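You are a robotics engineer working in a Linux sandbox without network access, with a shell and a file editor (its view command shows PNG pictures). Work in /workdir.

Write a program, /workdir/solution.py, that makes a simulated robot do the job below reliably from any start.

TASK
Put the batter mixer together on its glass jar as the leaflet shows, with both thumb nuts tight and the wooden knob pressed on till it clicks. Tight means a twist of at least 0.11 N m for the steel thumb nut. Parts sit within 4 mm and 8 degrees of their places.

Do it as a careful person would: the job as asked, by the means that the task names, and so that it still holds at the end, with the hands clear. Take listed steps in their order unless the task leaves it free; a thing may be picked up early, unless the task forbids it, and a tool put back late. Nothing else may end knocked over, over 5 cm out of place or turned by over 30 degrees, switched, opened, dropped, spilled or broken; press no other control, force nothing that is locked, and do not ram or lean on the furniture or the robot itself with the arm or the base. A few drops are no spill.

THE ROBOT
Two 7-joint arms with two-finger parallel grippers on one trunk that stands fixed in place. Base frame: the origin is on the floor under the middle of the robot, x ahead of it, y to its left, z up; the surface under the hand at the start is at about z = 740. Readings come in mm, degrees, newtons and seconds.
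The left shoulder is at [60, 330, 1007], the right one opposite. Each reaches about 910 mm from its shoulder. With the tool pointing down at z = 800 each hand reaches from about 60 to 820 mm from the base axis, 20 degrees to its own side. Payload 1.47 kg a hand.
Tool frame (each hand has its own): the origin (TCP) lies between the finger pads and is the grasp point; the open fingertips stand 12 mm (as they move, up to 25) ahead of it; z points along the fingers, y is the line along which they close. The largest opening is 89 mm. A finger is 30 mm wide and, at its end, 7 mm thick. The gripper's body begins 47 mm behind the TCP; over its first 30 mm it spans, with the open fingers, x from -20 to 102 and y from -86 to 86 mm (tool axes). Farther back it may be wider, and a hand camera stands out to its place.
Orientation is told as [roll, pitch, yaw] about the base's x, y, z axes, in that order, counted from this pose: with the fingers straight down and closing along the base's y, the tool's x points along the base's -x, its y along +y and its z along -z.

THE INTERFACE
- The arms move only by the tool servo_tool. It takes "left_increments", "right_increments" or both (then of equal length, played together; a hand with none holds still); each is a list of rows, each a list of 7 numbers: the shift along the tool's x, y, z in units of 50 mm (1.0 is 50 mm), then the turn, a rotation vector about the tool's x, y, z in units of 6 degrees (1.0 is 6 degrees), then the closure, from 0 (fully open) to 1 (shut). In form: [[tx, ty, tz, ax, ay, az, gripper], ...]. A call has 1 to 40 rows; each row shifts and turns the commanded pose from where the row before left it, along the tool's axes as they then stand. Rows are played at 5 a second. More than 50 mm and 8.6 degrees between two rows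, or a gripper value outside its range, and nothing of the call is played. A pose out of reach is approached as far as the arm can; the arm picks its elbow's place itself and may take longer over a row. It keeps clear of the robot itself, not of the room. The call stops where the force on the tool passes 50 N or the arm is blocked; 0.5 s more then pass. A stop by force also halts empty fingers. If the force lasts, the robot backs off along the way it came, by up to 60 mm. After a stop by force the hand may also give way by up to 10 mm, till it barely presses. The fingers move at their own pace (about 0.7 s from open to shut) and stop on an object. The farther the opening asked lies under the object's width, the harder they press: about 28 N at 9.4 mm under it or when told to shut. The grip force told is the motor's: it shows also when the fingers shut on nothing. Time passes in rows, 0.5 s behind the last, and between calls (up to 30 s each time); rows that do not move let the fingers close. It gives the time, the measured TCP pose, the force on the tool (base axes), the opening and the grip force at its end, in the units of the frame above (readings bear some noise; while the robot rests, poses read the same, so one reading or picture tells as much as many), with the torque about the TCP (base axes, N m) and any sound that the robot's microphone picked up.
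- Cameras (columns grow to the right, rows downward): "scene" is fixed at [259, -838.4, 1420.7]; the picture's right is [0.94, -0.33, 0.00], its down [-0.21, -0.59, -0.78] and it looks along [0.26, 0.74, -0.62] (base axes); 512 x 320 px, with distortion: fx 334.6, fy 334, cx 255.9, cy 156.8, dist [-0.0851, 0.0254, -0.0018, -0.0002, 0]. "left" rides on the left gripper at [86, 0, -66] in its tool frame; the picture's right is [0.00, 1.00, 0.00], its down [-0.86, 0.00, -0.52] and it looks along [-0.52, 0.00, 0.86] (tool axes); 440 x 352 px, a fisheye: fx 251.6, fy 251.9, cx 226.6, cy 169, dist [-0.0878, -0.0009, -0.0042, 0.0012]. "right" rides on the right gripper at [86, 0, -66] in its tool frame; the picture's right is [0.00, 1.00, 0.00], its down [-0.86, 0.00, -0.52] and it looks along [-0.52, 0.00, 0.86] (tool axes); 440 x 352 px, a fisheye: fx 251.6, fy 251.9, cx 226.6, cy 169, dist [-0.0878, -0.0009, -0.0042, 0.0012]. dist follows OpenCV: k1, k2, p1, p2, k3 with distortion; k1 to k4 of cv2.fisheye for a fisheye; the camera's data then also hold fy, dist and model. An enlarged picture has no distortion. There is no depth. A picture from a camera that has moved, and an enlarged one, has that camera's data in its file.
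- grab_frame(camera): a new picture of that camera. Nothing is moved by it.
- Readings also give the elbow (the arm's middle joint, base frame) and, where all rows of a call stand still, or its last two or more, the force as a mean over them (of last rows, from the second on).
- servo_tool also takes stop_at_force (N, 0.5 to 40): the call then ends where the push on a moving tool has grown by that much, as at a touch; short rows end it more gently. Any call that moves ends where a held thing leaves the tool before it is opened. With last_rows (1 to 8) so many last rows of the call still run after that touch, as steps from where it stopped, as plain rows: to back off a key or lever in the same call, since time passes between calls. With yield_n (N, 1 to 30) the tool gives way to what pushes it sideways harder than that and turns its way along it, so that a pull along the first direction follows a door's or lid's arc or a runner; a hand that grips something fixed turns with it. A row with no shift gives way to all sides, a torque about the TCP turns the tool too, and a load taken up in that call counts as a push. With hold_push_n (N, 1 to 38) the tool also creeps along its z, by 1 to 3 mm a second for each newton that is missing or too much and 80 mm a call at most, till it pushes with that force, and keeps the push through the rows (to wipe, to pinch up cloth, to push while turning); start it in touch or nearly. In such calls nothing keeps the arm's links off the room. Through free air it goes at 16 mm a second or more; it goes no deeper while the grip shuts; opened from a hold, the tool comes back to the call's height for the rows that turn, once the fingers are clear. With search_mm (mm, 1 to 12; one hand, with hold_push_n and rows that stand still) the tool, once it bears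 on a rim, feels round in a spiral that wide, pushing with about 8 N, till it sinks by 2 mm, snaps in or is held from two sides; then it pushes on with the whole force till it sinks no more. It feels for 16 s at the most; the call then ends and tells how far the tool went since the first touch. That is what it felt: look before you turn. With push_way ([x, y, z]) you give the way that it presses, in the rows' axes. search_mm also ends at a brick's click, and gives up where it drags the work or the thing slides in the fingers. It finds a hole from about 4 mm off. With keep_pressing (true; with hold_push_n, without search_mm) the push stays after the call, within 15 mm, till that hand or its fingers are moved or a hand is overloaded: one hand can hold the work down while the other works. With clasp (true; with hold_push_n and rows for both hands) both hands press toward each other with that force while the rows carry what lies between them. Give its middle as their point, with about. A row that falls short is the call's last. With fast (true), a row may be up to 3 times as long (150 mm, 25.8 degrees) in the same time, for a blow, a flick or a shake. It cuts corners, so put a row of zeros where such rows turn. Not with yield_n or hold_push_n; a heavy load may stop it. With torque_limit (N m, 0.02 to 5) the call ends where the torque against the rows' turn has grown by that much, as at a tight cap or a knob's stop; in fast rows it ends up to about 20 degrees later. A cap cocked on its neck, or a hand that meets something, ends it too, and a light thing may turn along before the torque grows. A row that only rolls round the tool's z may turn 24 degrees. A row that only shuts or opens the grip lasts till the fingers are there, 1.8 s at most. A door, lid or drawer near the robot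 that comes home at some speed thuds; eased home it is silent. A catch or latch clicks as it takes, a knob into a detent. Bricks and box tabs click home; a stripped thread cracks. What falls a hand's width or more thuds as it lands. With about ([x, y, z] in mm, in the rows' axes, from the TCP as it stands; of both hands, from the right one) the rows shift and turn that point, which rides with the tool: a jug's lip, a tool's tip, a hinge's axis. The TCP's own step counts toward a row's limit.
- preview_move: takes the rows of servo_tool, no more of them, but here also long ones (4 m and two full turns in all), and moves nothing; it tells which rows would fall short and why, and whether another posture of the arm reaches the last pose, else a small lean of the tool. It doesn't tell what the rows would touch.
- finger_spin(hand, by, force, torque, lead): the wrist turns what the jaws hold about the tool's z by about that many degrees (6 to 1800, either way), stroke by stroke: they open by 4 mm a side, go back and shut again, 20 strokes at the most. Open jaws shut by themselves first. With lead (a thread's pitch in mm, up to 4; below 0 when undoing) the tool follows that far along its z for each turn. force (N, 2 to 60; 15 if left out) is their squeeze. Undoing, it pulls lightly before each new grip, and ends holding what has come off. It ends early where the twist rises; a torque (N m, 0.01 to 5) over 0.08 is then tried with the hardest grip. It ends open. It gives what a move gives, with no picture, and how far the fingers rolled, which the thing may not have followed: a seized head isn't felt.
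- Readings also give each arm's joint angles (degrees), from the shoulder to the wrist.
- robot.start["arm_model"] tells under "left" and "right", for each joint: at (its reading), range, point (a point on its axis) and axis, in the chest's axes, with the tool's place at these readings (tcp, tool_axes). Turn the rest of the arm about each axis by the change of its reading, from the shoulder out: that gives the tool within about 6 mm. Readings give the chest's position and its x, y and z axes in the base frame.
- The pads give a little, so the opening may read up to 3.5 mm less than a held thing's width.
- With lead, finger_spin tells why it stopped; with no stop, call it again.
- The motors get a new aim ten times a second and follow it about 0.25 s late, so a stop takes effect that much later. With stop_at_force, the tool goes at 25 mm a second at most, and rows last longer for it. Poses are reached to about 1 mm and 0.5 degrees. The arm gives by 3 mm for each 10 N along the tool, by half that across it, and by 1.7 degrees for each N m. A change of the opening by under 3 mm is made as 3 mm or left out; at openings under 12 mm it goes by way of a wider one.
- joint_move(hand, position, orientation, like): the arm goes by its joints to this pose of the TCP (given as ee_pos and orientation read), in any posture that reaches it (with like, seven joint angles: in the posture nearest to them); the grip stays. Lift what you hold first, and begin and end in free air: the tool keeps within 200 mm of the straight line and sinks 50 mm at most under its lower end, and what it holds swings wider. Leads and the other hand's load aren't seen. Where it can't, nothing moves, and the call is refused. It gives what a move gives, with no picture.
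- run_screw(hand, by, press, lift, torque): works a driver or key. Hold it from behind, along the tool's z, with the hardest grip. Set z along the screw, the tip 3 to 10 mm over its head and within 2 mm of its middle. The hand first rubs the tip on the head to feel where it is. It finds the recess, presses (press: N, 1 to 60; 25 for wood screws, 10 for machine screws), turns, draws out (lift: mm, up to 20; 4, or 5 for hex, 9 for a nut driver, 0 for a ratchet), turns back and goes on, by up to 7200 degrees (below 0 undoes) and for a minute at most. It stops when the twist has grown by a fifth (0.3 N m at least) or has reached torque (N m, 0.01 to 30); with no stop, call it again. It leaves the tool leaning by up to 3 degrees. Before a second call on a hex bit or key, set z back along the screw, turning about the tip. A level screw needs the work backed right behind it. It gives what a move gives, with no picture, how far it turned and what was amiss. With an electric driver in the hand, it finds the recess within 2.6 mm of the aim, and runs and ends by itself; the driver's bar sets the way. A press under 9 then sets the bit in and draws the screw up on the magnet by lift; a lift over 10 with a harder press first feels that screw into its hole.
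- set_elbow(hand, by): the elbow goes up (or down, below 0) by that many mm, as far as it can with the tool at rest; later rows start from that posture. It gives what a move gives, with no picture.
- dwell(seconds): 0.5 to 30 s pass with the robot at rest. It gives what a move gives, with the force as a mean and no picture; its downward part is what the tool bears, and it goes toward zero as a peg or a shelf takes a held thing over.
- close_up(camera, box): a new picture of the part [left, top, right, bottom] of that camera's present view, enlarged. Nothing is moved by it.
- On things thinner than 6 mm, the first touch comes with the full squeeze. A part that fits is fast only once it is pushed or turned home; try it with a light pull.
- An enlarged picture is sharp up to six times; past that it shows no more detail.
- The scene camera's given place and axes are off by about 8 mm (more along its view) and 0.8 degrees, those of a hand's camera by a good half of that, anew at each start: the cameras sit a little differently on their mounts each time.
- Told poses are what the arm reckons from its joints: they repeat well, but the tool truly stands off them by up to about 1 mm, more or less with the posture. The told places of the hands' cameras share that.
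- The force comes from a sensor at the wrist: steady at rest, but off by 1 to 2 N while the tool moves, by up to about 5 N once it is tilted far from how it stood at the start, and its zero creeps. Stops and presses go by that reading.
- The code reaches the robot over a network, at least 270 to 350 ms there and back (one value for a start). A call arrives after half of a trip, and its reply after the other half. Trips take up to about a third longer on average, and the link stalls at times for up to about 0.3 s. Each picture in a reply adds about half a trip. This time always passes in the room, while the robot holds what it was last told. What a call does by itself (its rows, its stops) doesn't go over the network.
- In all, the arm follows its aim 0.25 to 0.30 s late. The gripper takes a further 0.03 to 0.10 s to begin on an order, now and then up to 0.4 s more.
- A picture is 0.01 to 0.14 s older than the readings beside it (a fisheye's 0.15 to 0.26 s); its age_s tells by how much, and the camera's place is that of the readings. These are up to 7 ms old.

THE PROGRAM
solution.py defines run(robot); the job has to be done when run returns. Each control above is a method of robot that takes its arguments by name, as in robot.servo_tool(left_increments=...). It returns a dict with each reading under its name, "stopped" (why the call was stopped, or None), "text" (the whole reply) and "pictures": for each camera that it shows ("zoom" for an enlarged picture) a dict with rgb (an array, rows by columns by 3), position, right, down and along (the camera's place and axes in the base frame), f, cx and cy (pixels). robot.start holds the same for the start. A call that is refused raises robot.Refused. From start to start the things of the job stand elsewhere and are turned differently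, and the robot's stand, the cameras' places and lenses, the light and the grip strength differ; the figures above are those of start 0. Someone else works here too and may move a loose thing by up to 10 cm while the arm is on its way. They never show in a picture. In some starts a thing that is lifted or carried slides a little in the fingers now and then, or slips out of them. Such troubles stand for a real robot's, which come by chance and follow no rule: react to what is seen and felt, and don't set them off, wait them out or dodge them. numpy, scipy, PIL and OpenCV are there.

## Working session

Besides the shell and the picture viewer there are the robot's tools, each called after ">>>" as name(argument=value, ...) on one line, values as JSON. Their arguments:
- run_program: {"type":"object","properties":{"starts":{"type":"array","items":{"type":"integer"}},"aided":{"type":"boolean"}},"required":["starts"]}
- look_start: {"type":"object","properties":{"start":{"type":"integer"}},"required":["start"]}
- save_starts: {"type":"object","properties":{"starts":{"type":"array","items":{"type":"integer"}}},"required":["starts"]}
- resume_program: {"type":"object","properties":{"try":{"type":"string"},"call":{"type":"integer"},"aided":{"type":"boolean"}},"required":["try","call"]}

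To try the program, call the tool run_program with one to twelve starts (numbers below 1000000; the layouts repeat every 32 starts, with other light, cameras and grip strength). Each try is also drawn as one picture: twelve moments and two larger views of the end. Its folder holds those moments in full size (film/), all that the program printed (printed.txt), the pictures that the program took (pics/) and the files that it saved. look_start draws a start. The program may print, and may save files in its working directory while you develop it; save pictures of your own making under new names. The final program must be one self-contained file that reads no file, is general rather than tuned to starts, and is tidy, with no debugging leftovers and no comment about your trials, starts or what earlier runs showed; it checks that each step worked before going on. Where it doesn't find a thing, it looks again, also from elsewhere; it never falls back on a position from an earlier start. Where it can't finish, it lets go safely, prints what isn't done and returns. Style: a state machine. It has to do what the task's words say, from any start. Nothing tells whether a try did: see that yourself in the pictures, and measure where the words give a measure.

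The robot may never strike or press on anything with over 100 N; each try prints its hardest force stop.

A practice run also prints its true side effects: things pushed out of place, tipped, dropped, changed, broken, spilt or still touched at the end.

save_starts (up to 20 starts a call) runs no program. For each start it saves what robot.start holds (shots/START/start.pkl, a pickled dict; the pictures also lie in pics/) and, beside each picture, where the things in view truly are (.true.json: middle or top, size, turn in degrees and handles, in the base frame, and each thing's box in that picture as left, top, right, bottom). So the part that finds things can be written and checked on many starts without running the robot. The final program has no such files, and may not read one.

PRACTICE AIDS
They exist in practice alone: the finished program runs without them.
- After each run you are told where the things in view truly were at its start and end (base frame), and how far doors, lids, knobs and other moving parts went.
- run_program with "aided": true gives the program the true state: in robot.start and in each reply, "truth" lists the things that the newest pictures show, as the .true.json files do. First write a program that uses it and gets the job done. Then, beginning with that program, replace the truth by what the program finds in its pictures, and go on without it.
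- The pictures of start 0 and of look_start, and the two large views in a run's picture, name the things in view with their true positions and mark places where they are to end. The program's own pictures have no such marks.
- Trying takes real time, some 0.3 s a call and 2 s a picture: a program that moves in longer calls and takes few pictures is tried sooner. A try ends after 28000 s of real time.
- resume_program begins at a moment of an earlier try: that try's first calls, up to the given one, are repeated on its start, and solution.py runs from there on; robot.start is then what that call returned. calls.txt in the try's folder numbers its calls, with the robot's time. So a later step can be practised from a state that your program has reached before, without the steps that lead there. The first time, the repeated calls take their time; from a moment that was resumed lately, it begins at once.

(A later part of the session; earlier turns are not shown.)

```bash
cd /workdir && cat src/40_kin.py src/42_hand.py src/43_world.py src/45_arm.py
```

```text
# ---------------------------------------------------------------- kinematics

class Chain:
    """Forward and inverse kinematics of one arm, from the robot's own description."""

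    def __init__(self, model, chest):
        self.at = np.array(model["at"])
        self.low, self.high = np.array(model["range"]).T
        self.points = apply(chest, model["point"])
        self.axes = unit(np.array(model["axis"]) @ chest[:3, :3].T)
        self.tool = chest @ pose(model["tcp"], frame(model["tool_axes"][2], model["tool_axes"][0]))
        self.shoulder = self.points[1]
        self.span = norm(self.points[3] - self.shoulder) + norm(self.points[4] - self.points[3])
        self.wrist = apply(inv(self.tool), self.points[5])

    def forward(self, q):
        """Tool pose, and the joints' points and axes."""
        R, p = np.eye(3), np.zeros(3)
        points, axes = np.empty((7, 3)), np.empty((7, 3))
        for i, change in enumerate(np.radians(q - self.at)):
            points[i], axes[i] = R @ self.points[i] + p, R @ self.axes[i]
            R = R @ cv2.Rodrigues(self.axes[i] * change)[0]
            p = points[i] - R @ self.points[i]
        return pose(p, R) @ self.tool, points, axes

    def strain(self, q):
        """How awkward a posture is, and the slope of that."""
        easy = np.array([20, 10, 0, 95, 0, 75, 0])
        weight = np.array([0.3, 0.3, 0.8, 0.3, 0.3, 0.3, 0.1]) / 90 ** 2
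        over = np.maximum(q - self.high + 35, 0) - np.maximum(self.low + 35 - q, 0)
        cost = weight @ (q - easy) ** 2 + over @ over / 25 ** 2
        return cost, 2 * weight * (q - easy) + 2 * over / 25 ** 2

    def slack(self, T):
        """How much farther the arm could stretch at a pose of the tool."""
        x, y, z = apply(inv(T), self.shoulder)
        return self.span - np.hypot(np.hypot(x, y) - norm(self.wrist[:2]), z - self.wrist[2])

    def descend(self, T, q, relax=True):
        """Posture for T found from q, or None. With relax the elbow is eased on the way."""
        q = np.array(q, float)
        for step in range(60):
            now, points, axes = self.forward(q)
            error = np.r_[(T[:3, 3] - now[:3, 3]) / 300,
                          cv2.Rodrigues(T[:3, :3] @ now[:3, :3].T)[0].ravel()]
            J = np.vstack([np.cross(axes, now[:3, 3] - points).T / 300, axes.T])
            back = J.T @ np.linalg.inv(J @ J.T + (1e-4 + 0.02 * min(error @ error, 1)) * np.eye(6))
            dq = np.degrees(back @ error)
            if relax and step < 40:
                dq -= np.clip((np.eye(7) - back @ J) @ self.strain(q)[1] * 1500, -6, 6)
            if norm(error) < 1e-3 and np.abs(dq).max() < 0.3:
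                return q
            q = np.clip(q + dq * min(1, 25 / np.abs(dq).max()), self.low + 4, self.high - 4)
        return None

    def postures(self, T):
        """Postures that reach T with the elbow up."""
        wrist = T[:3, 3] - 200 * T[:3, 2] - self.shoulder
        swing = bearing(wrist) * self.axes[0, 2]
        found = []
        for roll, bend in ((0, 75), (70, 75), (-70, 75), (0, -40)):
            q = np.array([swing, 15, 0, 95, roll, bend, 0], float)
            now = self.forward(q)
            spin = bearing(now[0][:3, :3].T @ T[:3, 0]) * np.sign(now[2][6] @ now[0][:3, 2])
            for q[6] in {np.clip(spin, -160, 160), np.clip(spin - 360 * np.sign(spin), -160, 160)}:
                if abs(wrap(q[6] - spin)) < 60:
                    end = self.descend(T, q)
                    if end is not None and all(np.abs(end - f).max() > 15 for f in found):
                        found.append(end)
        return [q for q in found if self.forward(q)[1][3, 2] > self.shoulder[2] + 20]


# ---------------------------------------------------------------- the hand's own shape

FULL_GAP, PAD_HALF = 88.8, 15


def tip_length(gap):
    """How far the fingertips stand ahead of the TCP."""
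    return float(np.interp(gap, [0, 8, 22, 36, 53, 71, 89], [24.2, 25, 25, 24.4, 22.4, 18.3, 12.3]))


class Hand:
    """One half of the hand as boxes in the tool frame, with the jaws at some gap."""

    def __init__(self, gap):
        h, t = gap / 2, tip_length(gap - 12)
        boxes = np.array([
            (-15, 15, h, h + 7, t - 7, t), (-15, 15, h, h + 14, t - 40, t - 7), (-15, 15, h, h + 22, t - 55, t - 38),
            (-16, 16, -1, min(h + 52, 88), -80, t - 52), (-24, 24, -1, 55, -77, -45), (-41, 41, -1, 55, -160, -74),
            (-59, -28, -1, 21, -120, -64), (66, 116, -1, 21, -104, -51), (30, 85, -1, 15, -125, -76),
            (-50, 50, -1, 50, -270, -160)], float)
        self.low, self.high = boxes[:, ::2], boxes[:, 1::2]
        grid = np.array(list(itertools.product(np.linspace(0, 1, 5), (0, 1), (0, 0.5, 1))))
        half = (self.low[:, None] + grid * (self.high - self.low)[:, None]).reshape(-1, 3)
        self.points = np.vstack([half, half * [1, -1, 1]])

    def distance(self, points):
        """Distance from the hand of each of some points in the tool frame."""
        folded = np.column_stack([points[:, 0], np.abs(points[:, 1]), points[:, 2]])[:, None]
        outside = np.maximum(np.maximum(self.low - folded, folded - self.high), 0)
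        return np.sqrt((outside ** 2).sum(2).min(1))


@functools.cache
def whole_hand(gap):
    return Hand(gap)


def hand(gap):
    return whole_hand(round(gap))


@functools.cache
def finger_shape():
    return Shape(50).solid([square(1, z) * [2 * PAD_HALF + 2, 18, 1] + [0, 9, 0] for z in (-70, 0.7)])


def finger_screens(tool, gap):
    return [(finger_shape(), tool @ pose(R=turn(Z, side)) @ pose([0, gap / 2 + 0.6, tip_length(gap)]))
            for side in (0, 180)]


# ---------------------------------------------------------------- what stands where

TABLE_HEIGHT, SURVEY_DOUBT = 740.0, 6.0


class Trouble(Exception):
    """A step did not work out as planned."""


class Lost(Trouble):
    """Something is not where it was thought to be."""


class Thing:
    """A part at a pose, which may be off by `doubt` mm."""

    def __init__(self, kind, T, doubt=0.0):
        self.kind, self.T, self.doubt = kind, T, doubt

    @property
    def core(self):
        return apply(self.T, self.kind.core)

    @property
    def cloud(self):
        return apply(self.T, self.kind.cloud)


class World:
    def __init__(self):
        self.table, self.board, self.sheet = TABLE_HEIGHT, None, np.zeros((0, 3))
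        self.loose, self.built, self.arms = [], {}, []

    def inside_board(self, points):
        """How far inside the board's outline some points lie."""
        local = (points[..., :2] - self.board[:2, 3]) @ self.board[:2, :2]
        return (BOARD_HALF - np.abs(local)).min(-1)

    def support(self, points, margin=0.0):
        """Height of the board or the table under some points."""
        if self.board is None:
            return self.table + BOARD_THICK
        return self.table + BOARD_THICK * (self.inside_board(points) > -margin)

    def headroom(self, points):
        """Height of some points over the board or the table."""
        return points[..., 2] - self.support(points, 3.0)

    def resting(self, kind, xy, R):
        """Pose of a part that rests with its core over xy."""
        T = pose([*xy, 0] - R @ kind.core, R)
        return shifted(T, Z * (self.support(np.array(xy)) - apply(T, kind.cloud)[:, 2].min()))

    def set_leaflet(self, T):
        if T is not None:
            ups, alongs = np.linspace(0, LEAFLET_HEIGHT, 34), np.linspace(-0.5, 0.5, 48) * LEAFLET_WIDTH
            self.sheet = apply(T, [[up, along, 0] for up in ups for along in alongs])

    def things(self):
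        return self.loose + list(self.built.values())

    def top(self):
        """Height of the tallest thing, the leaflet aside."""
        return max([thing.cloud[:, 2].max() for thing in self.things()], default=self.table + 200)

    def free_spots(self, radius, count):
        """Places on the board with room for a part, well within reach of both arms."""
        grid = np.array(list(itertools.product(*[np.arange(-half, half, 10.0) for half in BOARD_HALF], [0])))
        spots = apply(self.board, grid)[:, :2]
        taken = np.vstack([self.sheet] + [thing.cloud for thing in self.things()])
        room = np.minimum(cKDTree(taken[:, :2]).query(spots)[0], self.inside_board(spots) + 20) - radius
        reach = np.array([np.linalg.norm(spots - arm.chain.shoulder[:2], axis=1) for arm in self.arms])
        cost = np.maximum(65 - room, 0) / 10 + np.maximum(reach.max(0) - 560, 0) / 25 + 99 * (room < 18)
        found = []
        for _ in range(count):
            found.append((cost.min(), spots[cost.argmin()]))
            cost[np.linalg.norm(spots - found[-1][1], axis=1) < 70] = 999
        return found


class Obstacles:
    """What one arm has to keep clear of just now."""

    def __init__(self, world, arm, without=None):
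        self.world = world
        groups = [(world.sheet, 8.0)] + [(thing.cloud, thing.doubt) for thing in world.things() if thing is not without]
        for other in world.arms:
            if arm is not None and other is not arm:
                groups.append((apply(other.tool, hand(other.gap).points), 5.0))
                groups.append((other.load(other.tool), 1.0))
        self.points = np.vstack([points for points, _ in groups])
        self.doubt = np.concatenate([np.full(len(points), doubt) for points, doubt in groups])
        self.tree = cKDTree(self.points)

    def from_hand(self, T, gap):
        """Least distance between the hand and the things; up to 30 mm."""
        local = apply(inv(T), self.points)
        near = (np.abs(local - [29, 0, -122]) < [120, 120, 180]).all(1)
        return float((hand(gap).distance(local[near]) - self.doubt[near]).min(initial=30))

    def under_hand(self, T, gap):
        return float(self.world.headroom(apply(T, hand(gap).points)).min())

    def from_points(self, points):
        """Least distance between some points and the things; up to 100 mm."""
        distance, index = self.tree.query(points, distance_upper_bound=100)
        near = np.isfinite(distance)
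        return float((distance[near] - self.doubt[index[near]]).min(initial=100))


# ---------------------------------------------------------------- one arm

TOOL_AT_REST = np.diag([-1.0, 1.0, -1.0])
JOINT_MARGIN, LEAST_SLACK, TOUCH = 8, 8, 5


class Refusal(Trouble):
    """The robot would not take a call."""


class Link:
    """The robot and its latest readings."""

    def __init__(self, robot):
        self.robot, self.reply, self.picture, self.sounds = robot, dict(robot.start), None, ""

    def call(self, control, **arguments):
        try:
            reply = getattr(self.robot, control)(**arguments)
        except self.robot.Refused as refusal:
            raise Refusal(f"{control} was refused: {refusal}") from refusal
        self.reply.update(reply)
        self.picture = reply["pictures"].get("zoom")
        self.sounds += f" {reply['heard']}" if "heard" in reply else ""
        return reply["stopped"]


class Arm:
    """Moves one hand clear of the things in the world, and looks with its camera."""

    def __init__(self, link, name, world, dice):
        start = link.reply
        self.link, self.name, self.world, self.dice = link, name, world, dice
        self.chain = Chain(start["arm_model"][name], pose(start["chest position"], np.array(start["chest axes"]).T))
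        self.lens, self.correction = start["pictures"][name], np.eye(4)
        self.mount = inv(self.tool) @ camera_pose(self.lens)
        self.home = pose([330, 1.45 * self.chain.shoulder[1], 1100], downward(0))
        self.aim, self.closure = self.tool, 0.0
        self.held, self.grip, self.width = None, None, 0.0
        self.postures = {}

    def read(self, key):
        return np.array(self.link.reply[f"{self.name}_{key}"], float)

    @property
    def tool(self):
        R = Rotation.from_euler("xyz", self.read("orientation"), degrees=True).as_matrix()
        return pose(self.read("ee_pos"), R @ TOOL_AT_REST)

    @property
    def gap(self):
        return float(self.read("finger_gap"))

    def load(self, T):
        """Points of the held part, with the tool at T."""
        return np.zeros((0, 3)) if self.held is None else apply(T @ self.grip, self.held.kind.cloud[::3])

    # -- what can be reached

    def posture(self, T):
        """The easiest posture that reaches T, or None."""
        if self.chain.slack(T) < LEAST_SLACK:
            return None
        key = (*np.round(T[:3, 3] / 8), *np.round(T[:3, :3].ravel() * 12))
        if key not in self.postures:
            found = [q for q in self.chain.postures(T) if self.within_limits(q, JOINT_MARGIN + 6)]
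            self.postures[key] = min(found, key=lambda q: self.chain.strain(q)[0], default=None)
        return self.postures[key]

    def within_limits(self, q, margin):
        return (q > self.chain.low + margin).all() and (q < self.chain.high - margin).all()

    def forearm_room(self, obstacles, q):
        elbow, wrist, _, flange = self.chain.forward(q)[1][3:]
        points = np.vstack([np.linspace(elbow, wrist, 8), np.linspace(wrist, flange, 3)])
        return min(obstacles.from_points(points), self.world.headroom(points).min()) - 60

    def effort(self, obstacles, T):
        """How hard T is for the arm; infinite if it is out of reach."""
        q = self.posture(T)
        if q is None or self.forearm_room(obstacles, q) < 10:
            return np.inf
        return self.chain.strain(q)[0] + max(0, 45 - self.chain.slack(T)) / 15

    def room(self, obstacles, T):
        """Least distance of the hand at T, and of what it holds, from anything."""
        load = self.load(T)
        return min(obstacles.from_hand(T, self.gap), obstacles.under_hand(T, self.gap),
                   obstacles.from_points(load), self.world.headroom(load).min(initial=30))

    def follow(self, obstacles, A, q, B):
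        """Posture in which the straight way from A to B ends, or None if it is not free."""
        need = min(12, self.room(obstacles, A), self.room(obstacles, B)) - 1
        for T in between(A, B, int(max(norm(B[:3, 3] - A[:3, 3]) / 15, turn_between(A, B) / 6)) + 1):
            q = self.chain.descend(T, q, relax=False)
            if q is None or not self.within_limits(q, JOINT_MARGIN):
                return None
            if self.room(obstacles, T) < need or self.forearm_room(obstacles, q) < 5:
                return None
        return q

    def raised(self, T, extra):
        """T, lifted till the hand and its load are well over everything that stands on the table."""
        lowest = np.vstack([apply(T, hand(self.gap).points), self.load(T)])[:, 2].min()
        T = shifted(T, Z * max(0, self.world.top() + 55 + extra - lowest))
        for _ in range(6):
            if self.chain.slack(T) < 3 * LEAST_SLACK:
                T = shifted(T, 15 * unit((self.chain.shoulder - T[:3, 3]) * [1, 1, 0]))
        return T

    def route(self, T):
        """The legs of a free way to T, each a pose and, if it is gone by the joints, a posture."""
        obstacles, here, q = Obstacles(self.world, self), self.tool, self.read("joint angles")
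        best = self.posture(T)
        if best is None:
            raise Trouble(f"the {self.name} arm does not reach there")

        def easy(end):
            return end is not None and self.chain.strain(end)[0] < self.chain.strain(best)[0] + 0.5

        if easy(self.follow(obstacles, here, q, T)):
            return [(T, None)]
        for extra in (0, 60, 120):
            up, over = self.raised(here, extra), self.raised(T, extra)
            q_up = q if norm(up - here) < 3 else self.follow(obstacles, here, q, up)
            q_over = self.chain.descend(over, best)
            if q_up is None:
                up, q_up = here, q
            if q_over is None or self.follow(obstacles, over, q_over, T) is None:
                continue
            across = self.follow(obstacles, up, q_up, over)
            if across is not None and easy(self.follow(obstacles, over, across, T)):
                return [(up, None), (over, None), (T, None)]
            need = min(20, self.room(obstacles, up), self.room(obstacles, over)) - 1
            if all(self.room(obstacles, self.chain.forward(step)[0]) >= need for step in np.linspace(q_up, q_over, 30)):
                return [(up, None), (over, q_over), (T, None)]
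        raise Trouble(f"no free way for the {self.name} arm")

    # -- moves

    def call(self, control, **arguments):
        """Work a control of this arm, and see that it has not lost what it holds."""
        stopped = self.link.call(control, **arguments)
        if self.held is not None and self.gap < 1.5:
            name, self.held, self.aim = self.held.kind.name, None, self.tool
            raise Lost(f"the {name} slipped out of the fingers")
        return stopped

    def go(self, T, gap=None):
        """Take the hand to T through free air; empty jaws are first set to a gap."""
        if self.held is None and gap is not None and abs(self.gap - gap) > 3:
            self.jaws(gap)
        for leg, q in self.route(T):
            if q is not None:
                self.swing(leg, q)
            elif norm(leg[:3, 3] - self.aim[:3, 3]) > 1 or turn_between(leg, self.aim) > 0.4:
                self.line(leg)
            self.aim = self.tool
            if norm(self.aim[:3, 3] - leg[:3, 3]) > 10 or turn_between(self.aim, leg) > 4:
                raise Trouble(f"the {self.name} hand did not get where it was sent")

    def swing(self, T, q):
        """Go to T by the joints. If the robot will not, lead the tool along the same way."""
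        angles = Rotation.from_matrix(T[:3, :3] @ TOOL_AT_REST).as_euler("xyz", degrees=True)
        try:
            self.call("joint_move", hand=self.name, position=T[:3, 3].tolist(), orientation=angles.tolist(),
                      like=q.tolist())
        except Refusal:
            way = [self.chain.forward(step)[0] for step in np.linspace(self.read("joint angles"), q, 7)[1:-1]]
            any(self.line(S) for S in (*way, T))

    def line(self, *targets, step=25.0, rest=1, **options):
        """Move the commanded pose straight to each target in turn. Gives the reason if the move was stopped."""
        poses = [self.aim]
        for T in targets:
            count = max(norm(T[:3, 3] - poses[-1][:3, 3]) / step, turn_between(poses[-1], T) / min(7, 1 + step / 2))
            poses += between(poses[-1], T, min(int(count) + 1, 41 - rest - len(poses)))
        moves = [inv(A) @ B for A, B in zip(poses, poses[1:])] + [np.eye(4)] * rest
        rows = [[*(move[:3, 3] / 50), *(rotvec(move[:3, :3]) / 6), self.closure] for move in moves]
        stopped = self.call("servo_tool", **{f"{self.name}_increments": np.round(rows, 7).tolist()}, **options)
        self.aim = self.tool if stopped else poses[-1]
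        return stopped

    def settle(self, T):
        """Bring the hand, which is near T, right onto it. Gives the offset of the commanded pose."""
        for _ in range(3):
            if norm(T[:3, 3] - self.tool[:3, 3]) > 0.25 or turn_between(T, self.tool) > 0.15:
                self.line(T @ inv(self.tool) @ self.aim, step=4, rest=2)
        return self.aim @ inv(self.tool)

    def lower(self, T):
        """Lower the hand gently to T, or till it touches something. Gives how far over T it is then."""
        if self.aim[2, 3] - T[2, 3] < 50 or not self.line(shifted(T, 25 * Z), step=4, rest=0, stop_at_force=TOUCH):
            self.line(T, step=1.5, stop_at_force=TOUCH)
        return self.tool[2, 3] - T[2, 3]

    def sink(self, T, near):
        """Lower the hand to within `near` of T; wherever it lands on a rim, try again close by."""
        if self.lower(T) < near:
            return True
        for shift in np.vstack([ring(0.8, 0, n=6), ring(1.6, 0, n=8, phase=20)]):
            lift = self.tool[2, 3] - T[2, 3] + 2.5
            self.line(shifted(self.aim, 2.5 * Z), shifted(T, shift + lift * Z), step=1.5)
            if self.lower(shifted(T, shift)) < near:
                return True
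        return False

    def bear_down(self, T, force, enough=lambda: False):
        """Lower the hand onto what is at T and press on it, up to that force. Gives the force reached."""
        free, pressed = self.read("force")[2], 0.0
        self.lower(T)
        while pressed < force and self.aim[2, 3] > T[2, 3] - 1.2 * force - 5 and not enough():
            if self.line(shifted(self.aim, -min(3, 0.6 + (force - pressed) / 5) * Z), step=1, rest=2):
                break
            pressed = self.read("force")[2] - free
        return pressed

    @contextlib.contextmanager
    def leaning(self, T, force):
        """Keep the shut fingers pressed down on what is at T; they come and go along their own length."""
        hover = shifted(T, 15 * Z)
        self.go(hover @ pose([0, 0, -70]), 0)
        try:
            self.line(hover, step=6, stop_at_force=2 * TOUCH)
            if self.bear_down(self.settle(shifted(T, 8 * Z)) @ T, force) < force or abs(self.tool[2, 3] - T[2, 3]) > 7:
                raise Trouble(f"the {self.name} fingers did not come to rest on the mixer")
            yield
        finally:
            self.line(hover, hover @ pose([0, 0, -70]), step=6)

    def jaws(self, gap):
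        self.closure = float(np.clip(1 - gap / FULL_GAP, 0, 1))
        self.link.call("servo_tool", **{f"{self.name}_increments": [[0.0] * 6 + [self.closure]]})

    def spin(self, degrees, torque):
        """Screw what is between the jaws on or off. Gives whether the twist reached that torque."""
        stopped = self.call("finger_spin", hand=self.name, by=degrees, lead=float(np.copysign(THREAD_PITCH, degrees)),
                            torque=torque)
        self.aim, self.closure = self.tool, 1 - self.gap / FULL_GAP
        return "torque asked for" in (stopped or "")

    # -- looking

    def look(self, point, radius):
        """Enlarged picture of the ball round a point."""
        local = apply(inv(self.tool @ self.mount @ self.correction), point)
        flat = local[:2] / local[2]
        half = radius / local[2] * np.sqrt(1 + flat ** 2)
        rim = lens_project(self.lens, np.array([[*(flat + half * s), 1] for s in ((-1, 0), (0, -1), (1, 0), (0, 1))]))
        size = np.array(self.lens["rgb"].shape[1::-1])
        low, high = np.clip(rim.min(0), 0, size - 20), np.clip(rim.max(0), 20, size)
        self.link.call("close_up", camera=self.name, box=[*low.tolist(), *high.tolist()])
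        screens = [(thing.kind.shape, thing.T) for thing in self.world.built.values()]
        for arm in self.world.arms:
            screens += finger_screens(arm.tool, arm.gap)
            if arm.held is not None:
                screens.append((arm.held.kind.shape, arm.tool @ arm.grip))
        return View(self.link.picture, self.name, self.tool @ self.mount, self.correction, screens)

    def tour(self, point, radius, count, variety=0.0):
        """Go to so many places from which a thing shows from different sides, and yield at each."""
        if self.held is None and self.gap < FULL_GAP - 3:
            self.jaws(FULL_GAP)
        obstacles, earlier = Obstacles(self.world, self), []
        sight = turn(Y, 0 if self.held is None else 22) @ self.mount[:3, 2]
        for i in range(count):
            distance = 150 + 1.3 * radius + 90 * variety * (i % 2)
            options = []
            for side, tilt in itertools.product(range(0, 360, 30), (-32, -20, 0, 20, 32)):
                R = downward(side, angle(sight, Z) + tilt)
                way, T = R @ sight, pose(point - R @ (distance * sight + self.mount[:3, 3]), R)
                back = next((d for d in range(0, 161, 20) if self.room(obstacles, shifted(T, -d * way)) > 20), None)
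                if back is None:
                    continue
                T = shifted(T, -back * way)
                clear = obstacles.from_points(point - np.outer(np.arange(radius + 30, distance, 10), way))
                cost = back / 50 + max(0, 25 - clear) / 6 + turn_between(self.tool, T) / 90 + abs(abs(tilt) - 20) / 40
                cost += max(0, 45 - min([angle(way, w) for w, _ in earlier], default=45)) / 6
                cost += variety * max(0, 70 - min([turn_between(T, S) for _, S in earlier], default=70)) / 10
                options.append((cost + 0.6 * self.dice.random(), way, T))
            options.sort(key=first)
            reachable = ((cost + self.effort(obstacles, T), way, T) for cost, way, T in options)
            best = list(itertools.islice((option for option in reachable if option[0] < np.inf), 5))
            if not best:
                raise Trouble(f"the {self.name} camera gets no view")
            _, way, T = min(best, key=first)
            self.go(T)
            earlier.append((way, T))
            yield
```

```bash
cd /workdir && cat src/60_grasp.py dev/debug.py dev/load.py dev/ed.py dev/l.sh dev/fits.py; ls runs; nproc; free -g
```

```text
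# ---------------------------------------------------------------- grasps

SPARE, TIGHT_SPARE, RELEASE_SPARE, APPROACH = 5.5, 2.5, 3.5, 45


class Grasp:
    """The tool's pose T on a part that is `width` wide there. With `fits` the fingers end over its seat."""

    def __init__(self, T, width, cost, fits):
        self.T, self.width, self.cost, self.fits = T, width, cost, fits


class Hold:
    """A place where the jaws can take a part across its axis, between two heights.

    widths: the part's width for each bearing of the tool. floor: how low the fingers may reach.
    """

    def __init__(self, widths, low, high, floor, pitches, at=(0, 0), offsets=(-12, -6, 0, 6, 12)):
        middle, line = np.array([*at, (low + high) / 2]), np.linspace(-0.5, 0.5, 21) * (high - low)
        self.grasps, groups = [], []
        for group, (pitch, offset, side) in enumerate(itertools.product(pitches, offsets, widths)):
            R = downward(side, pitch)
            for bite in np.arange(-3, 19, 1.0):
                covered = (np.abs(line * R[2, 0] - offset) < PAD_HALF - 2) & (bite - line * R[2, 2] > 0.7)
                overlap = covered.mean() * (high - low)
                if overlap > 4:
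                    tip = middle + R @ [offset, 0, bite]
                    cost = 5 * max(0, 1 - overlap / min(high - low, 16)) + 0.12 * (18 - bite) + 0.06 * abs(offset)
                    self.grasps.append(Grasp(pose(tip - R[:, 2] * tip_length(widths[side]), R), widths[side], cost,
                                             tip[2] - PAD_HALF * abs(R[2, 0]) >= floor))
                    groups.append(group)
        self.groups = np.array(groups)
        self.costs = np.array([grasp.cost for grasp in self.grasps])
        self.fits = np.array([grasp.fits for grasp in self.grasps])
        self.poses = np.array([grasp.T for grasp in self.grasps])
        self.corners = np.array([apply(grasp.T, [[x, y * (grasp.width / 2 + out), tip_length(grasp.width)]
                                                 for x in (-PAD_HALF, PAD_HALF) for y in (-1, 1) for out in (0, SPARE + 7)])
                                 for grasp in self.grasps])

    def usable(self, T, world, fitting):
        """The deepest grasp of each group that comes from above and keeps the fingertips off the table."""
        up = T[2, :3] @ self.poses[:, :3, :3]
        good = (up[:, 2] < -0.52) & (np.abs(up[:, 1]) < 0.42) & (self.fits | (not fitting))
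        good &= world.headroom(apply(T, self.corners)).min(1) > 1.6
        order = np.flatnonzero(good)[np.argsort(self.costs[good])]
        return [self.grasps[i] for i in order[np.unique(self.groups[order], return_index=True)[1]]]


@functools.cache
def holds(name):
    """The holds of a kind of part; it is fitted by the first and picked up by the last."""
    def around(width, count, phase=0.0):
        return {phase + 360 * i / count: width for i in range(count)}

    steep, any_way = range(-30, 31, 15), range(-135, 136, 15)
    if name == "beater":
        cage = {side: 31.3 if side % 90 else 43.2 for side in range(0, 360, 45)}
        return [Hold(around(6, 4), 108, 122, 106.5, steep, offsets=(-6, 0, 6)),
                Hold(cage, 32, 58, 0, [*range(-120, -59, 15), *range(60, 121, 15)])]
    return [Hold(*{
        "plate": (around(10, 24), 8, 26, 8, steep, AXLE),
        "brass gear": (around(24.8, BRASS_TEETH, BRASS_PHASE + 90 + 180 / BRASS_TEETH), 0, GEAR_THICK, 1.8, any_way),
        "red gear": (around(18, 24), 14, 36, 18, range(-90, 91, 15)),
        "bridge": (around(28, 2), 0, BRIDGE_THICK, 1.5, steep),
        "thumb nut": (around(NUT_WIDTH, 12, 15), NUT_COLLAR, NUT_THICK, 2, any_way),
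        "crank": (around(22, 2), 0, CRANK_THICK, 1.8, range(-45, 46, 15), (-8, 0)),
        "knob": (around(25, 24), 21, 31, 4, any_way),
    }[name])]


def tilt_cost(T):
    return (angle(T[:3, 2], -Z) / 28) ** 2


def cramp_cost(room):
    return 0.5 * max(0, 7 - room) + 2 * max(0, 2 - room)


def plan_pick(world, arms, thing, hold, onward, fitting):
    """The best (cost, arm, grasp, gap) for picking a part up, or None. onward(arm, grasp) is the cost of what follows."""
    obstacles, options, found = Obstacles(world, None, thing), [], []
    for grasp in hold.usable(thing.T, world, fitting):
        T = thing.T @ grasp.T
        if max(arm.chain.slack(T) for arm in arms) < LEAST_SLACK:
            continue
        for spare, cost in ((SPARE, 0), (TIGHT_SPARE, 2)):
            gap = grasp.width + 2 * spare
            room = min(obstacles.from_hand(T @ pose([0, 0, -back]), gap) for back in (0, APPROACH / 2, APPROACH))
            free = obstacles.under_hand(T, gap) > 1.2 and hand(gap).distance(apply(inv(grasp.T), thing.kind.cloud)).min() > 1.5
            if room > 0.3 and free:
                options.append((cost + grasp.cost + tilt_cost(T) + 8 * T[2, 1] ** 2 + cramp_cost(room), grasp, gap))
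            if room > 3:
                break
    for cost, grasp, gap in sorted(options, key=first):
        if len(found) >= 16 or found and cost > min(plan[0] for plan in found):
            break
        T = thing.T @ grasp.T
        for arm in arms:
            if arm.chain.slack(T) >= LEAST_SLACK:
                total = cost + onward(arm, grasp) + 0.5 * arm.dice.random()
                total += arm.effort(obstacles, T) if total < np.inf else 0
                if total < np.inf and arm.posture(T @ pose([0, 0, -APPROACH])) is not None:
                    found.append((total, arm, grasp, gap))
    return min(found, key=first, default=None)


def best_landing(arm, obstacles, options, width, rise):
    """The best (cost, pose) among some for the tool to set a part down at; (inf, None) if none will do."""
    gap, best, tried = max(width + 2 * RELEASE_SPARE, 15), (np.inf, None), 0
    options = [(cost + tilt_cost(T), T) for cost, T in options if T[2, 2] < -0.52 and arm.chain.slack(T) >= LEAST_SLACK]
    for cost, T in sorted(options, key=first):
        if cost > best[0] or tried >= 12:
            break
        room = min(obstacles.from_hand(S, gap) for S in (T, shifted(T, Z * rise / 2), T @ pose([0, 0, -20])))
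        if room > 0.7 and arm.posture(shifted(T, Z * rise)) is not None:
            tried += 1
            best = min(best, (cost + cramp_cost(room) + arm.effort(obstacles, T), T), key=first)
    return best


def rest_options(world, spots, kind, grip, width):
    """(cost, pose) of the tool for laying a part down so that it is easier to take again."""
    upright = 180 - np.degrees(np.arctan2(grip[0, 2], grip[2, 2]))
    tilts = {"beater": {98: 0, 70: 6, 50: 12}, "knob": {0: 0, 80: 3}}.get(kind.name, {0: 0, 30: 3, 90: 12})
    options = []
    for (cost, spot), side, tilt, sign in itertools.product(spots, range(0, 360, 30), tilts, (-1, 1)):
        lean = wrap(upright + sign * tilt)
        if abs(lean) < 58 and (tilt or sign > 0):
            rest = world.resting(kind, spot, downward(side, lean) @ grip[:3, :3])
            T = rest @ inv(grip)
            drop = max(0, 1.5 - world.headroom(apply(T, hand(width + 2 * RELEASE_SPARE).points)).min())
            facing = angle(rest[:3, 2] * [1, 1, 0], -X) / 30 * (tilt >= 80 and kind.name != "beater")
            if drop < 10:
                options.append((cost + tilts[tilt] + 0.5 * drop + facing, shifted(T, Z * drop)))
    return options




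# ======== dev layer
import pickle, os, time, sys, traceback, json
np.set_printoptions(precision=2, suppress=True, linewidth=200)
CFG = json.load(open('/workdir/dev/cfg.json'))
N = dict(calls=0, fit=0, t0=time.time())
JOB = [None]
LOG = open('log.txt', 'w')
def log(*a): print(*a, file=LOG, flush=True)
_call = Link.call
def call(self, control, **kw):
    try: s = _call(self, control, **kw)
    except Trouble as t: log('   refused', t); raise
    N['calls'] += 1
    r = self.reply
    snd = r.get('sound') or r.get('sounds')
    extra = {k: v for k, v in kw.items() if 'increments' not in k and k not in ('position', 'orientation', 'like', 'box', 'camera')}
    if s or control not in ('servo_tool', 'close_up') or extra or 'heard' in r['text']:
        h = kw.get('hand') or ('left' if 'left_increments' in kw else 'right')
        log(f"   #{N['calls']} {control} {h} {extra} pos {np.array(r[h+'_ee_pos'])} F {np.array(r[h+'_force'])} M {np.array(r[h+'_wrist_torque'])} gap {r[h+'_finger_gap']} stop={s}",
            [l for l in r['text'].split('\n') if 'heard' in l or 'olled' in l])
    N['last'] = r['text']
    if CFG.get('text') and control in CFG['text']: log(r['text'])
    for k in [k for k in r if 'times;' in k or 'stopped in' in k]: del r[k]
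    return s
Link.call = call
_ln = Arm.line
def line(self, *a, **k):
    s = _ln(self, *a, **k); T = a[-1]; e = self.tool[:3, 3] - self.aim[:3, 3]
    if norm(e) > 1.8 or turn_between(self.tool, self.aim) > .7: log(f"   #{N['calls']} off {self.name} {e} {turn_between(self.tool, self.aim):.1f} at {T[:3, 3]}")
    return s
Arm.line = line
def overlay(tag, views, kind, T, a):
    N['fit'] += 1
    ims = []
    for v in views[:3]:
        im = v.rgb.copy()
        for u in v.visible(kind.shape, T)[1]: im[int(round(u[1])), int(round(u[0]))] = (255, 0, 0) if 'red' not in kind.name else (0, 255, 255)
        ims.append(cv2.resize(im, (440, 440)))
    os.makedirs('fit', exist_ok=True)
    cv2.imwrite(f"fit/{N['fit']:03d}.jpg", np.hstack(ims)[:, :, ::-1], [1, 92])
def wrap_fit(f):
    def g(views, kind, x, *a, **k):
        t = time.time(); score, T = f(views, kind, x, *a, **k)
        who = sys._getframe(1).f_code.co_name
        if sys._getframe(2).f_code.co_name in ('examine', 'track_held') or who == 'track_held': return score, T
        overlay(who, views, kind, T, score)
        d = ''
        if isinstance(x, Prior):
            A = x.about[:3, :3]; d = f" d {(apply(T, kind.core) - apply(x.T, kind.core)) @ A} r {rotvec(T[:3, :3] @ x.T[:3, :3].T) @ A}"
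        log(f"  fit{N['fit']} {who} {views[0].name[0]} {kind.name} a={score:.2f} core {apply(T, kind.core)} tilt {angle(T[:3, 2], Z):.1f} yaw {bearing(T[:3, 0]):.1f}{d}")
        if CFG.get('keep', 1): pickle.dump((f.__name__, who, [(v.name, dict(rgb=cv2.imencode('.png', v.rgb)[1], **v.lens), v.told, v.camera, [(NAMES.get(id(s), 'finger'), at) for s, at in v.screens]) for v in views], kind.name, x if not isinstance(x, Prior) else (x.T, x.spread, x.about), a, k, score, T), open(f"fit/{N['fit']:03d}.pkl", 'wb'))
        return score, T
    return g
NAMES = {id(k.shape): n for n, k in kit().items()}
recognise, track = wrap_fit(recognise), wrap_fit(track)
_th = track_held
def track_held(view, kind, E, pads):
    score, T = _th(view, kind, E, pads); overlay('', [view], kind, T, score); A = pads[:3, :3]
    log(f"  fit{N['fit']} held {view.name[0]} {kind.name} a={score:.2f} core {apply(T, kind.core)} d {(apply(T @ inv(E), pads[:3, 3]) - pads[:3, 3]) @ A} r {rotvec(T[:3, :3] @ E[:3, :3].T) @ A}")
    v = view; pickle.dump(('held', '', [(v.name, dict(rgb=cv2.imencode('.png', v.rgb)[1], **v.lens), v.told, v.camera, [(NAMES.get(id(s), 'finger'), at) for s, at in v.screens])], kind.name, E, (pads,), {}, score, T), open(f"fit/{N['fit']:03d}.pkl", 'wb'))
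    return score, T
_cal = calibrate
def calibrate(views, kind, seen):
    D, T, s = _cal(views, kind, seen); log('  calibrated', len(views), D[:3, 3], rotvec(D[:3, :3]), T[:3, 3], 'stray %.2f' % s, 'a=%.2f' % agreement(views, kind.shape, T)); return D, T, s
_pp = plan_pick
def plan_pick(world, arms, thing, *a):
    t = time.time(); p = _pp(world, arms, thing, *a)
    if p: T = thing.T @ p[2].T; log(f"  plan {p[1].name} cost {p[0]:.1f} gcost {p[2].cost:.1f} tilt {angle(T[:3, 2], -Z):.0f} side {bearing(T[:3, 0]):.0f} pitch {angle(p[2].T[:3, 2], -Z):.0f} g {p[2].T[:3, 3]} room {Obstacles(world, None, thing).from_hand(T, p[3]):.1f} open {p[3] - p[2].width:.0f} {time.time() - t:.1f}s")
    else: log(f'  plan none {time.time() - t:.1f}s')
    return p
_ts = Job.take_stock
def take_stock(self, survey):
    pickle.dump({t: (v.name, dict(rgb=cv2.imencode('.png', v.rgb)[1], **v.lens), v.told, v.camera, []) for t, v in survey.views.items()}, open(f'survey{self.surveys}.pkl', 'wb'))
    _ts(self, survey)
    log('  stock', '; '.join(f'{t.kind.name} {t.core[0]:.0f},{t.core[1]:.0f}' for t in self.world.things()), 'board', self.world.board[:3, 3], 'leaf', len(self.world.sheet) and self.world.sheet[24])
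Job.take_stock = take_stock
class P(pickle.Pickler):
    def persistent_id(self, o):
        if isinstance(o, Kind): return ('kind', o.name)
        if isinstance(o, Step): return ('step', o.label)
        if isinstance(o, Link): return ('link', 0)
        if isinstance(o, Job): return ('job', 0)
        if isinstance(o, type) and globals().get(o.__name__) is o: return ('cls', o.__name__)
class U(pickle.Unpickler):
    def persistent_load(self, i):
        return {'kind': lambda: kit()[i[1]], 'step': lambda: [s for s in STEPS if s.label == i[1]][0], 'link': lambda: JOB[0].link, 'job': lambda: JOB[0], 'cls': lambda: globals()[i[1]]}[i[0]]()
_adv = Job.advance
def advance(self, state):
    name = state.__name__; label = self.todo[0].label if self.todo else 'end'
    log(f"== #{N['calls']} t={self.link.reply['time_s']:.0f} real={time.time() - N['t0']:.0f} {label}: {name}")
    os.makedirs('state', exist_ok=True)
    keep = [a.postures for a in self.arms]
    for a in self.arms: a.postures = {}
    with open(f"state/{N['calls']}_{name}.pkl", 'wb') as f: P(f).dump((name, dict(self.__dict__), {k: v for k, v in self.link.reply.items() if k != 'pictures'}, N['fit']))
    for a, k in zip(self.arms, keep): a.postures = k
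    if CFG.get('stop') in (f'{label}:{name}', label): return None
    if CFG.get('hook') and CFG['hook'][0] == f'{label}:{name}':
        exec(open(CFG['hook'][1]).read(), globals()); return hook(self)
    return _adv(self, state)
Job.advance = advance
_rec = Job.recover
def recover(self, t):
    N['troubles'] = N.get('troubles', 0) + 1
    log('!! ', [f.name for f in traceback.extract_tb(t.__traceback__)][1:], t)
    log('   last reply:', ' | '.join(l for l in N.get('last', '').split('\n') if not any(k in l for k in ('chest', 'elbow', 'torque', 'allow')))[:900]) if not isinstance(t, Lost) else 0
    if N['troubles'] > CFG.get('troubles', 99): return None
    return _rec(self, t)
Job.recover = recover
def run(robot):
    if CFG.get('resume'):
        job = JOB[0] = Job.__new__(Job); job.link = Link(robot)
        name, d, reply, N['fit'] = U(open(CFG['resume'], 'rb')).load()
        job.fastened = None; job.doubts = 0; job.__dict__.update(d); job.link.reply = {**reply, **robot.start}
        N['calls'] = int(os.path.basename(CFG['resume']).split('_')[0])
        if CFG.get('patch'): exec(CFG['patch'])
        state = getattr(job, CFG.get('state') or name)
        while state is not None: state = job.advance(state)
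    else:
        JOB[0] = Job(robot); JOB[0].run()
import glob,pickle,time,json,os,sys
for _f in sorted(glob.glob('/workdir/src/*.py')): exec(compile(open(_f).read(),_f,'exec'),globals())
np.set_printoptions(precision=2,suppress=True,linewidth=170)
def truth(s):
    seen={}
    for c in ['scene','left','right']:
        for t in json.load(open(f'/workdir/shots/{s%32}/pics/000_{c}.true.json'))['things']:
            seen[(t['name'],tuple(t['centre']))]=t
    return list(seen.values())
def sheet(name,ims,n=4):
    ims=list(ims)
    while len(ims)%n: ims.append(ims[0]*0)
    cv2.imwrite(name,np.vstack([np.hstack(ims[i:i+n]) for i in range(0,len(ims),n)])[:,:,::-1])
def mkview(name,pic,told,cam,scr):
    p=dict(pic);p['rgb']=cv2.imdecode(p['rgb'],1);p.update(position=told[:3,3],right=told[:3,0],down=told[:3,1],along=told[:3,2])
    return View(p,name,told,inv(told)@cam,[(kit()[n].shape if n in kit() else finger_shape(),at) for n,at in scr])
def loadfit(run,n):
    run=sorted(glob.glob(f'/workdir/runs/{run}*'))[-1]
    f,who,V,kind,x,a,k,score,T=pickle.load(open(f'{run}/fit/{n:03d}.pkl','rb'))
    return [mkview(*v) for v in V],kit()[kind],(Prior(*x) if isinstance(x,tuple) else x),a,score,T
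def dots(v,shape,T,z=2,col=(255,0,0),im=None):
    im=cv2.resize(v.rgb,None,fx=z,fy=z,interpolation=cv2.INTER_CUBIC) if im is None else im
    for u in v.visible(shape,T)[1]: cv2.circle(im,tuple(np.round((u+.5)*z-.5).astype(int)),1,col,-1)
    return im
def loadstate(run,name):
    run=sorted(glob.glob(f'/workdir/runs/{run}*'))[-1]
    job=Job.__new__(Job);link=Link.__new__(Link)
    class U(pickle.Unpickler):
        def persistent_load(self,i):
            return {'kind':lambda:kit()[i[1]],'step':lambda:[s for s in STEPS if s.label==i[1]][0],'link':lambda:link,'job':lambda:job,'cls':lambda:globals()[i[1]]}[i[0]]()
    n,d,reply,_=U(open(f'{run}/state/{name}.pkl','rb')).load()
    job.__dict__.update(d);link.reply=reply
    return job
def sub(f,a,b,n=1):
    f=F(f);s=open(f).read(); assert a in s,(f,a); open(f,'w').write(s.replace(a,b,n))
def cut(f,a,b,new=''):
    f=F(f);s=open(f).read(); i=s.index(a); j=s.index(b,i) if b else len(s); open(f,'w').write(s[:i]+new+s[j:])
def F(f):
    import glob
    return f if '/' in f else glob.glob(f'/workdir/src/*{f}.py')[0]
#!/bin/bash
# dev/l.sh RUN [tail lines]
d=$(ls -d /workdir/runs/$1* | tail -1)
grep -v -E "joint_move.*stop=None|calibrate [lr]|stop_at_force.*stop=None ..$" $d/log.txt | sed -E "s/stopped in row ([0-9]+) \((left|right) hand\): the force on the tool changed by as much as was asked.*/touch row \1/; s/servo_tool //; s/'stop_at_force'/saf/; s/ +/ /g; s/\[ /[/g" | cut -c1-${3:-210} | tail -${2:-60}
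import sys,cv2,numpy as np,glob
run=sorted(glob.glob(f'/workdir/runs/{sys.argv[1]}*'))[-1];ims=[]
for n in sys.argv[2:]:
    im=cv2.imread(f'{run}/fit/{int(n):03d}.jpg')
    for i in range(im.shape[1]//440):
        t=im[:,440*i:440*i+440].copy();cv2.putText(t,n,(4,18),0,.6,(255,255,255),2);ims.append(t)
w=min(4,len(ims))
while len(ims)%w: ims.append(ims[0]*0)
cv2.imwrite('/workdir/dev/m.png',np.vstack([np.hstack(ims[i:i+w]) for i in range(0,len(ims),w)]))
003_start0
004_start0
005_start0
006_start0
007_start0
008_start45
008_start46
008_start47
008_start48
008_start52
008_start55
009_start0
010_start0
011_start0
012_start0
013_start0
014_start0
015_start0
016_start0
017_start0
018_start0
019_start0
020_start0
021_start0
022_start0
023_start0
024_start0
025_start0
026_start0
027_start0
028_start0
029_start0
2
               total        used        free      shared  buff/cache   available
Mem:               3           0           3           0           0           3
Swap:              0           0           0
```

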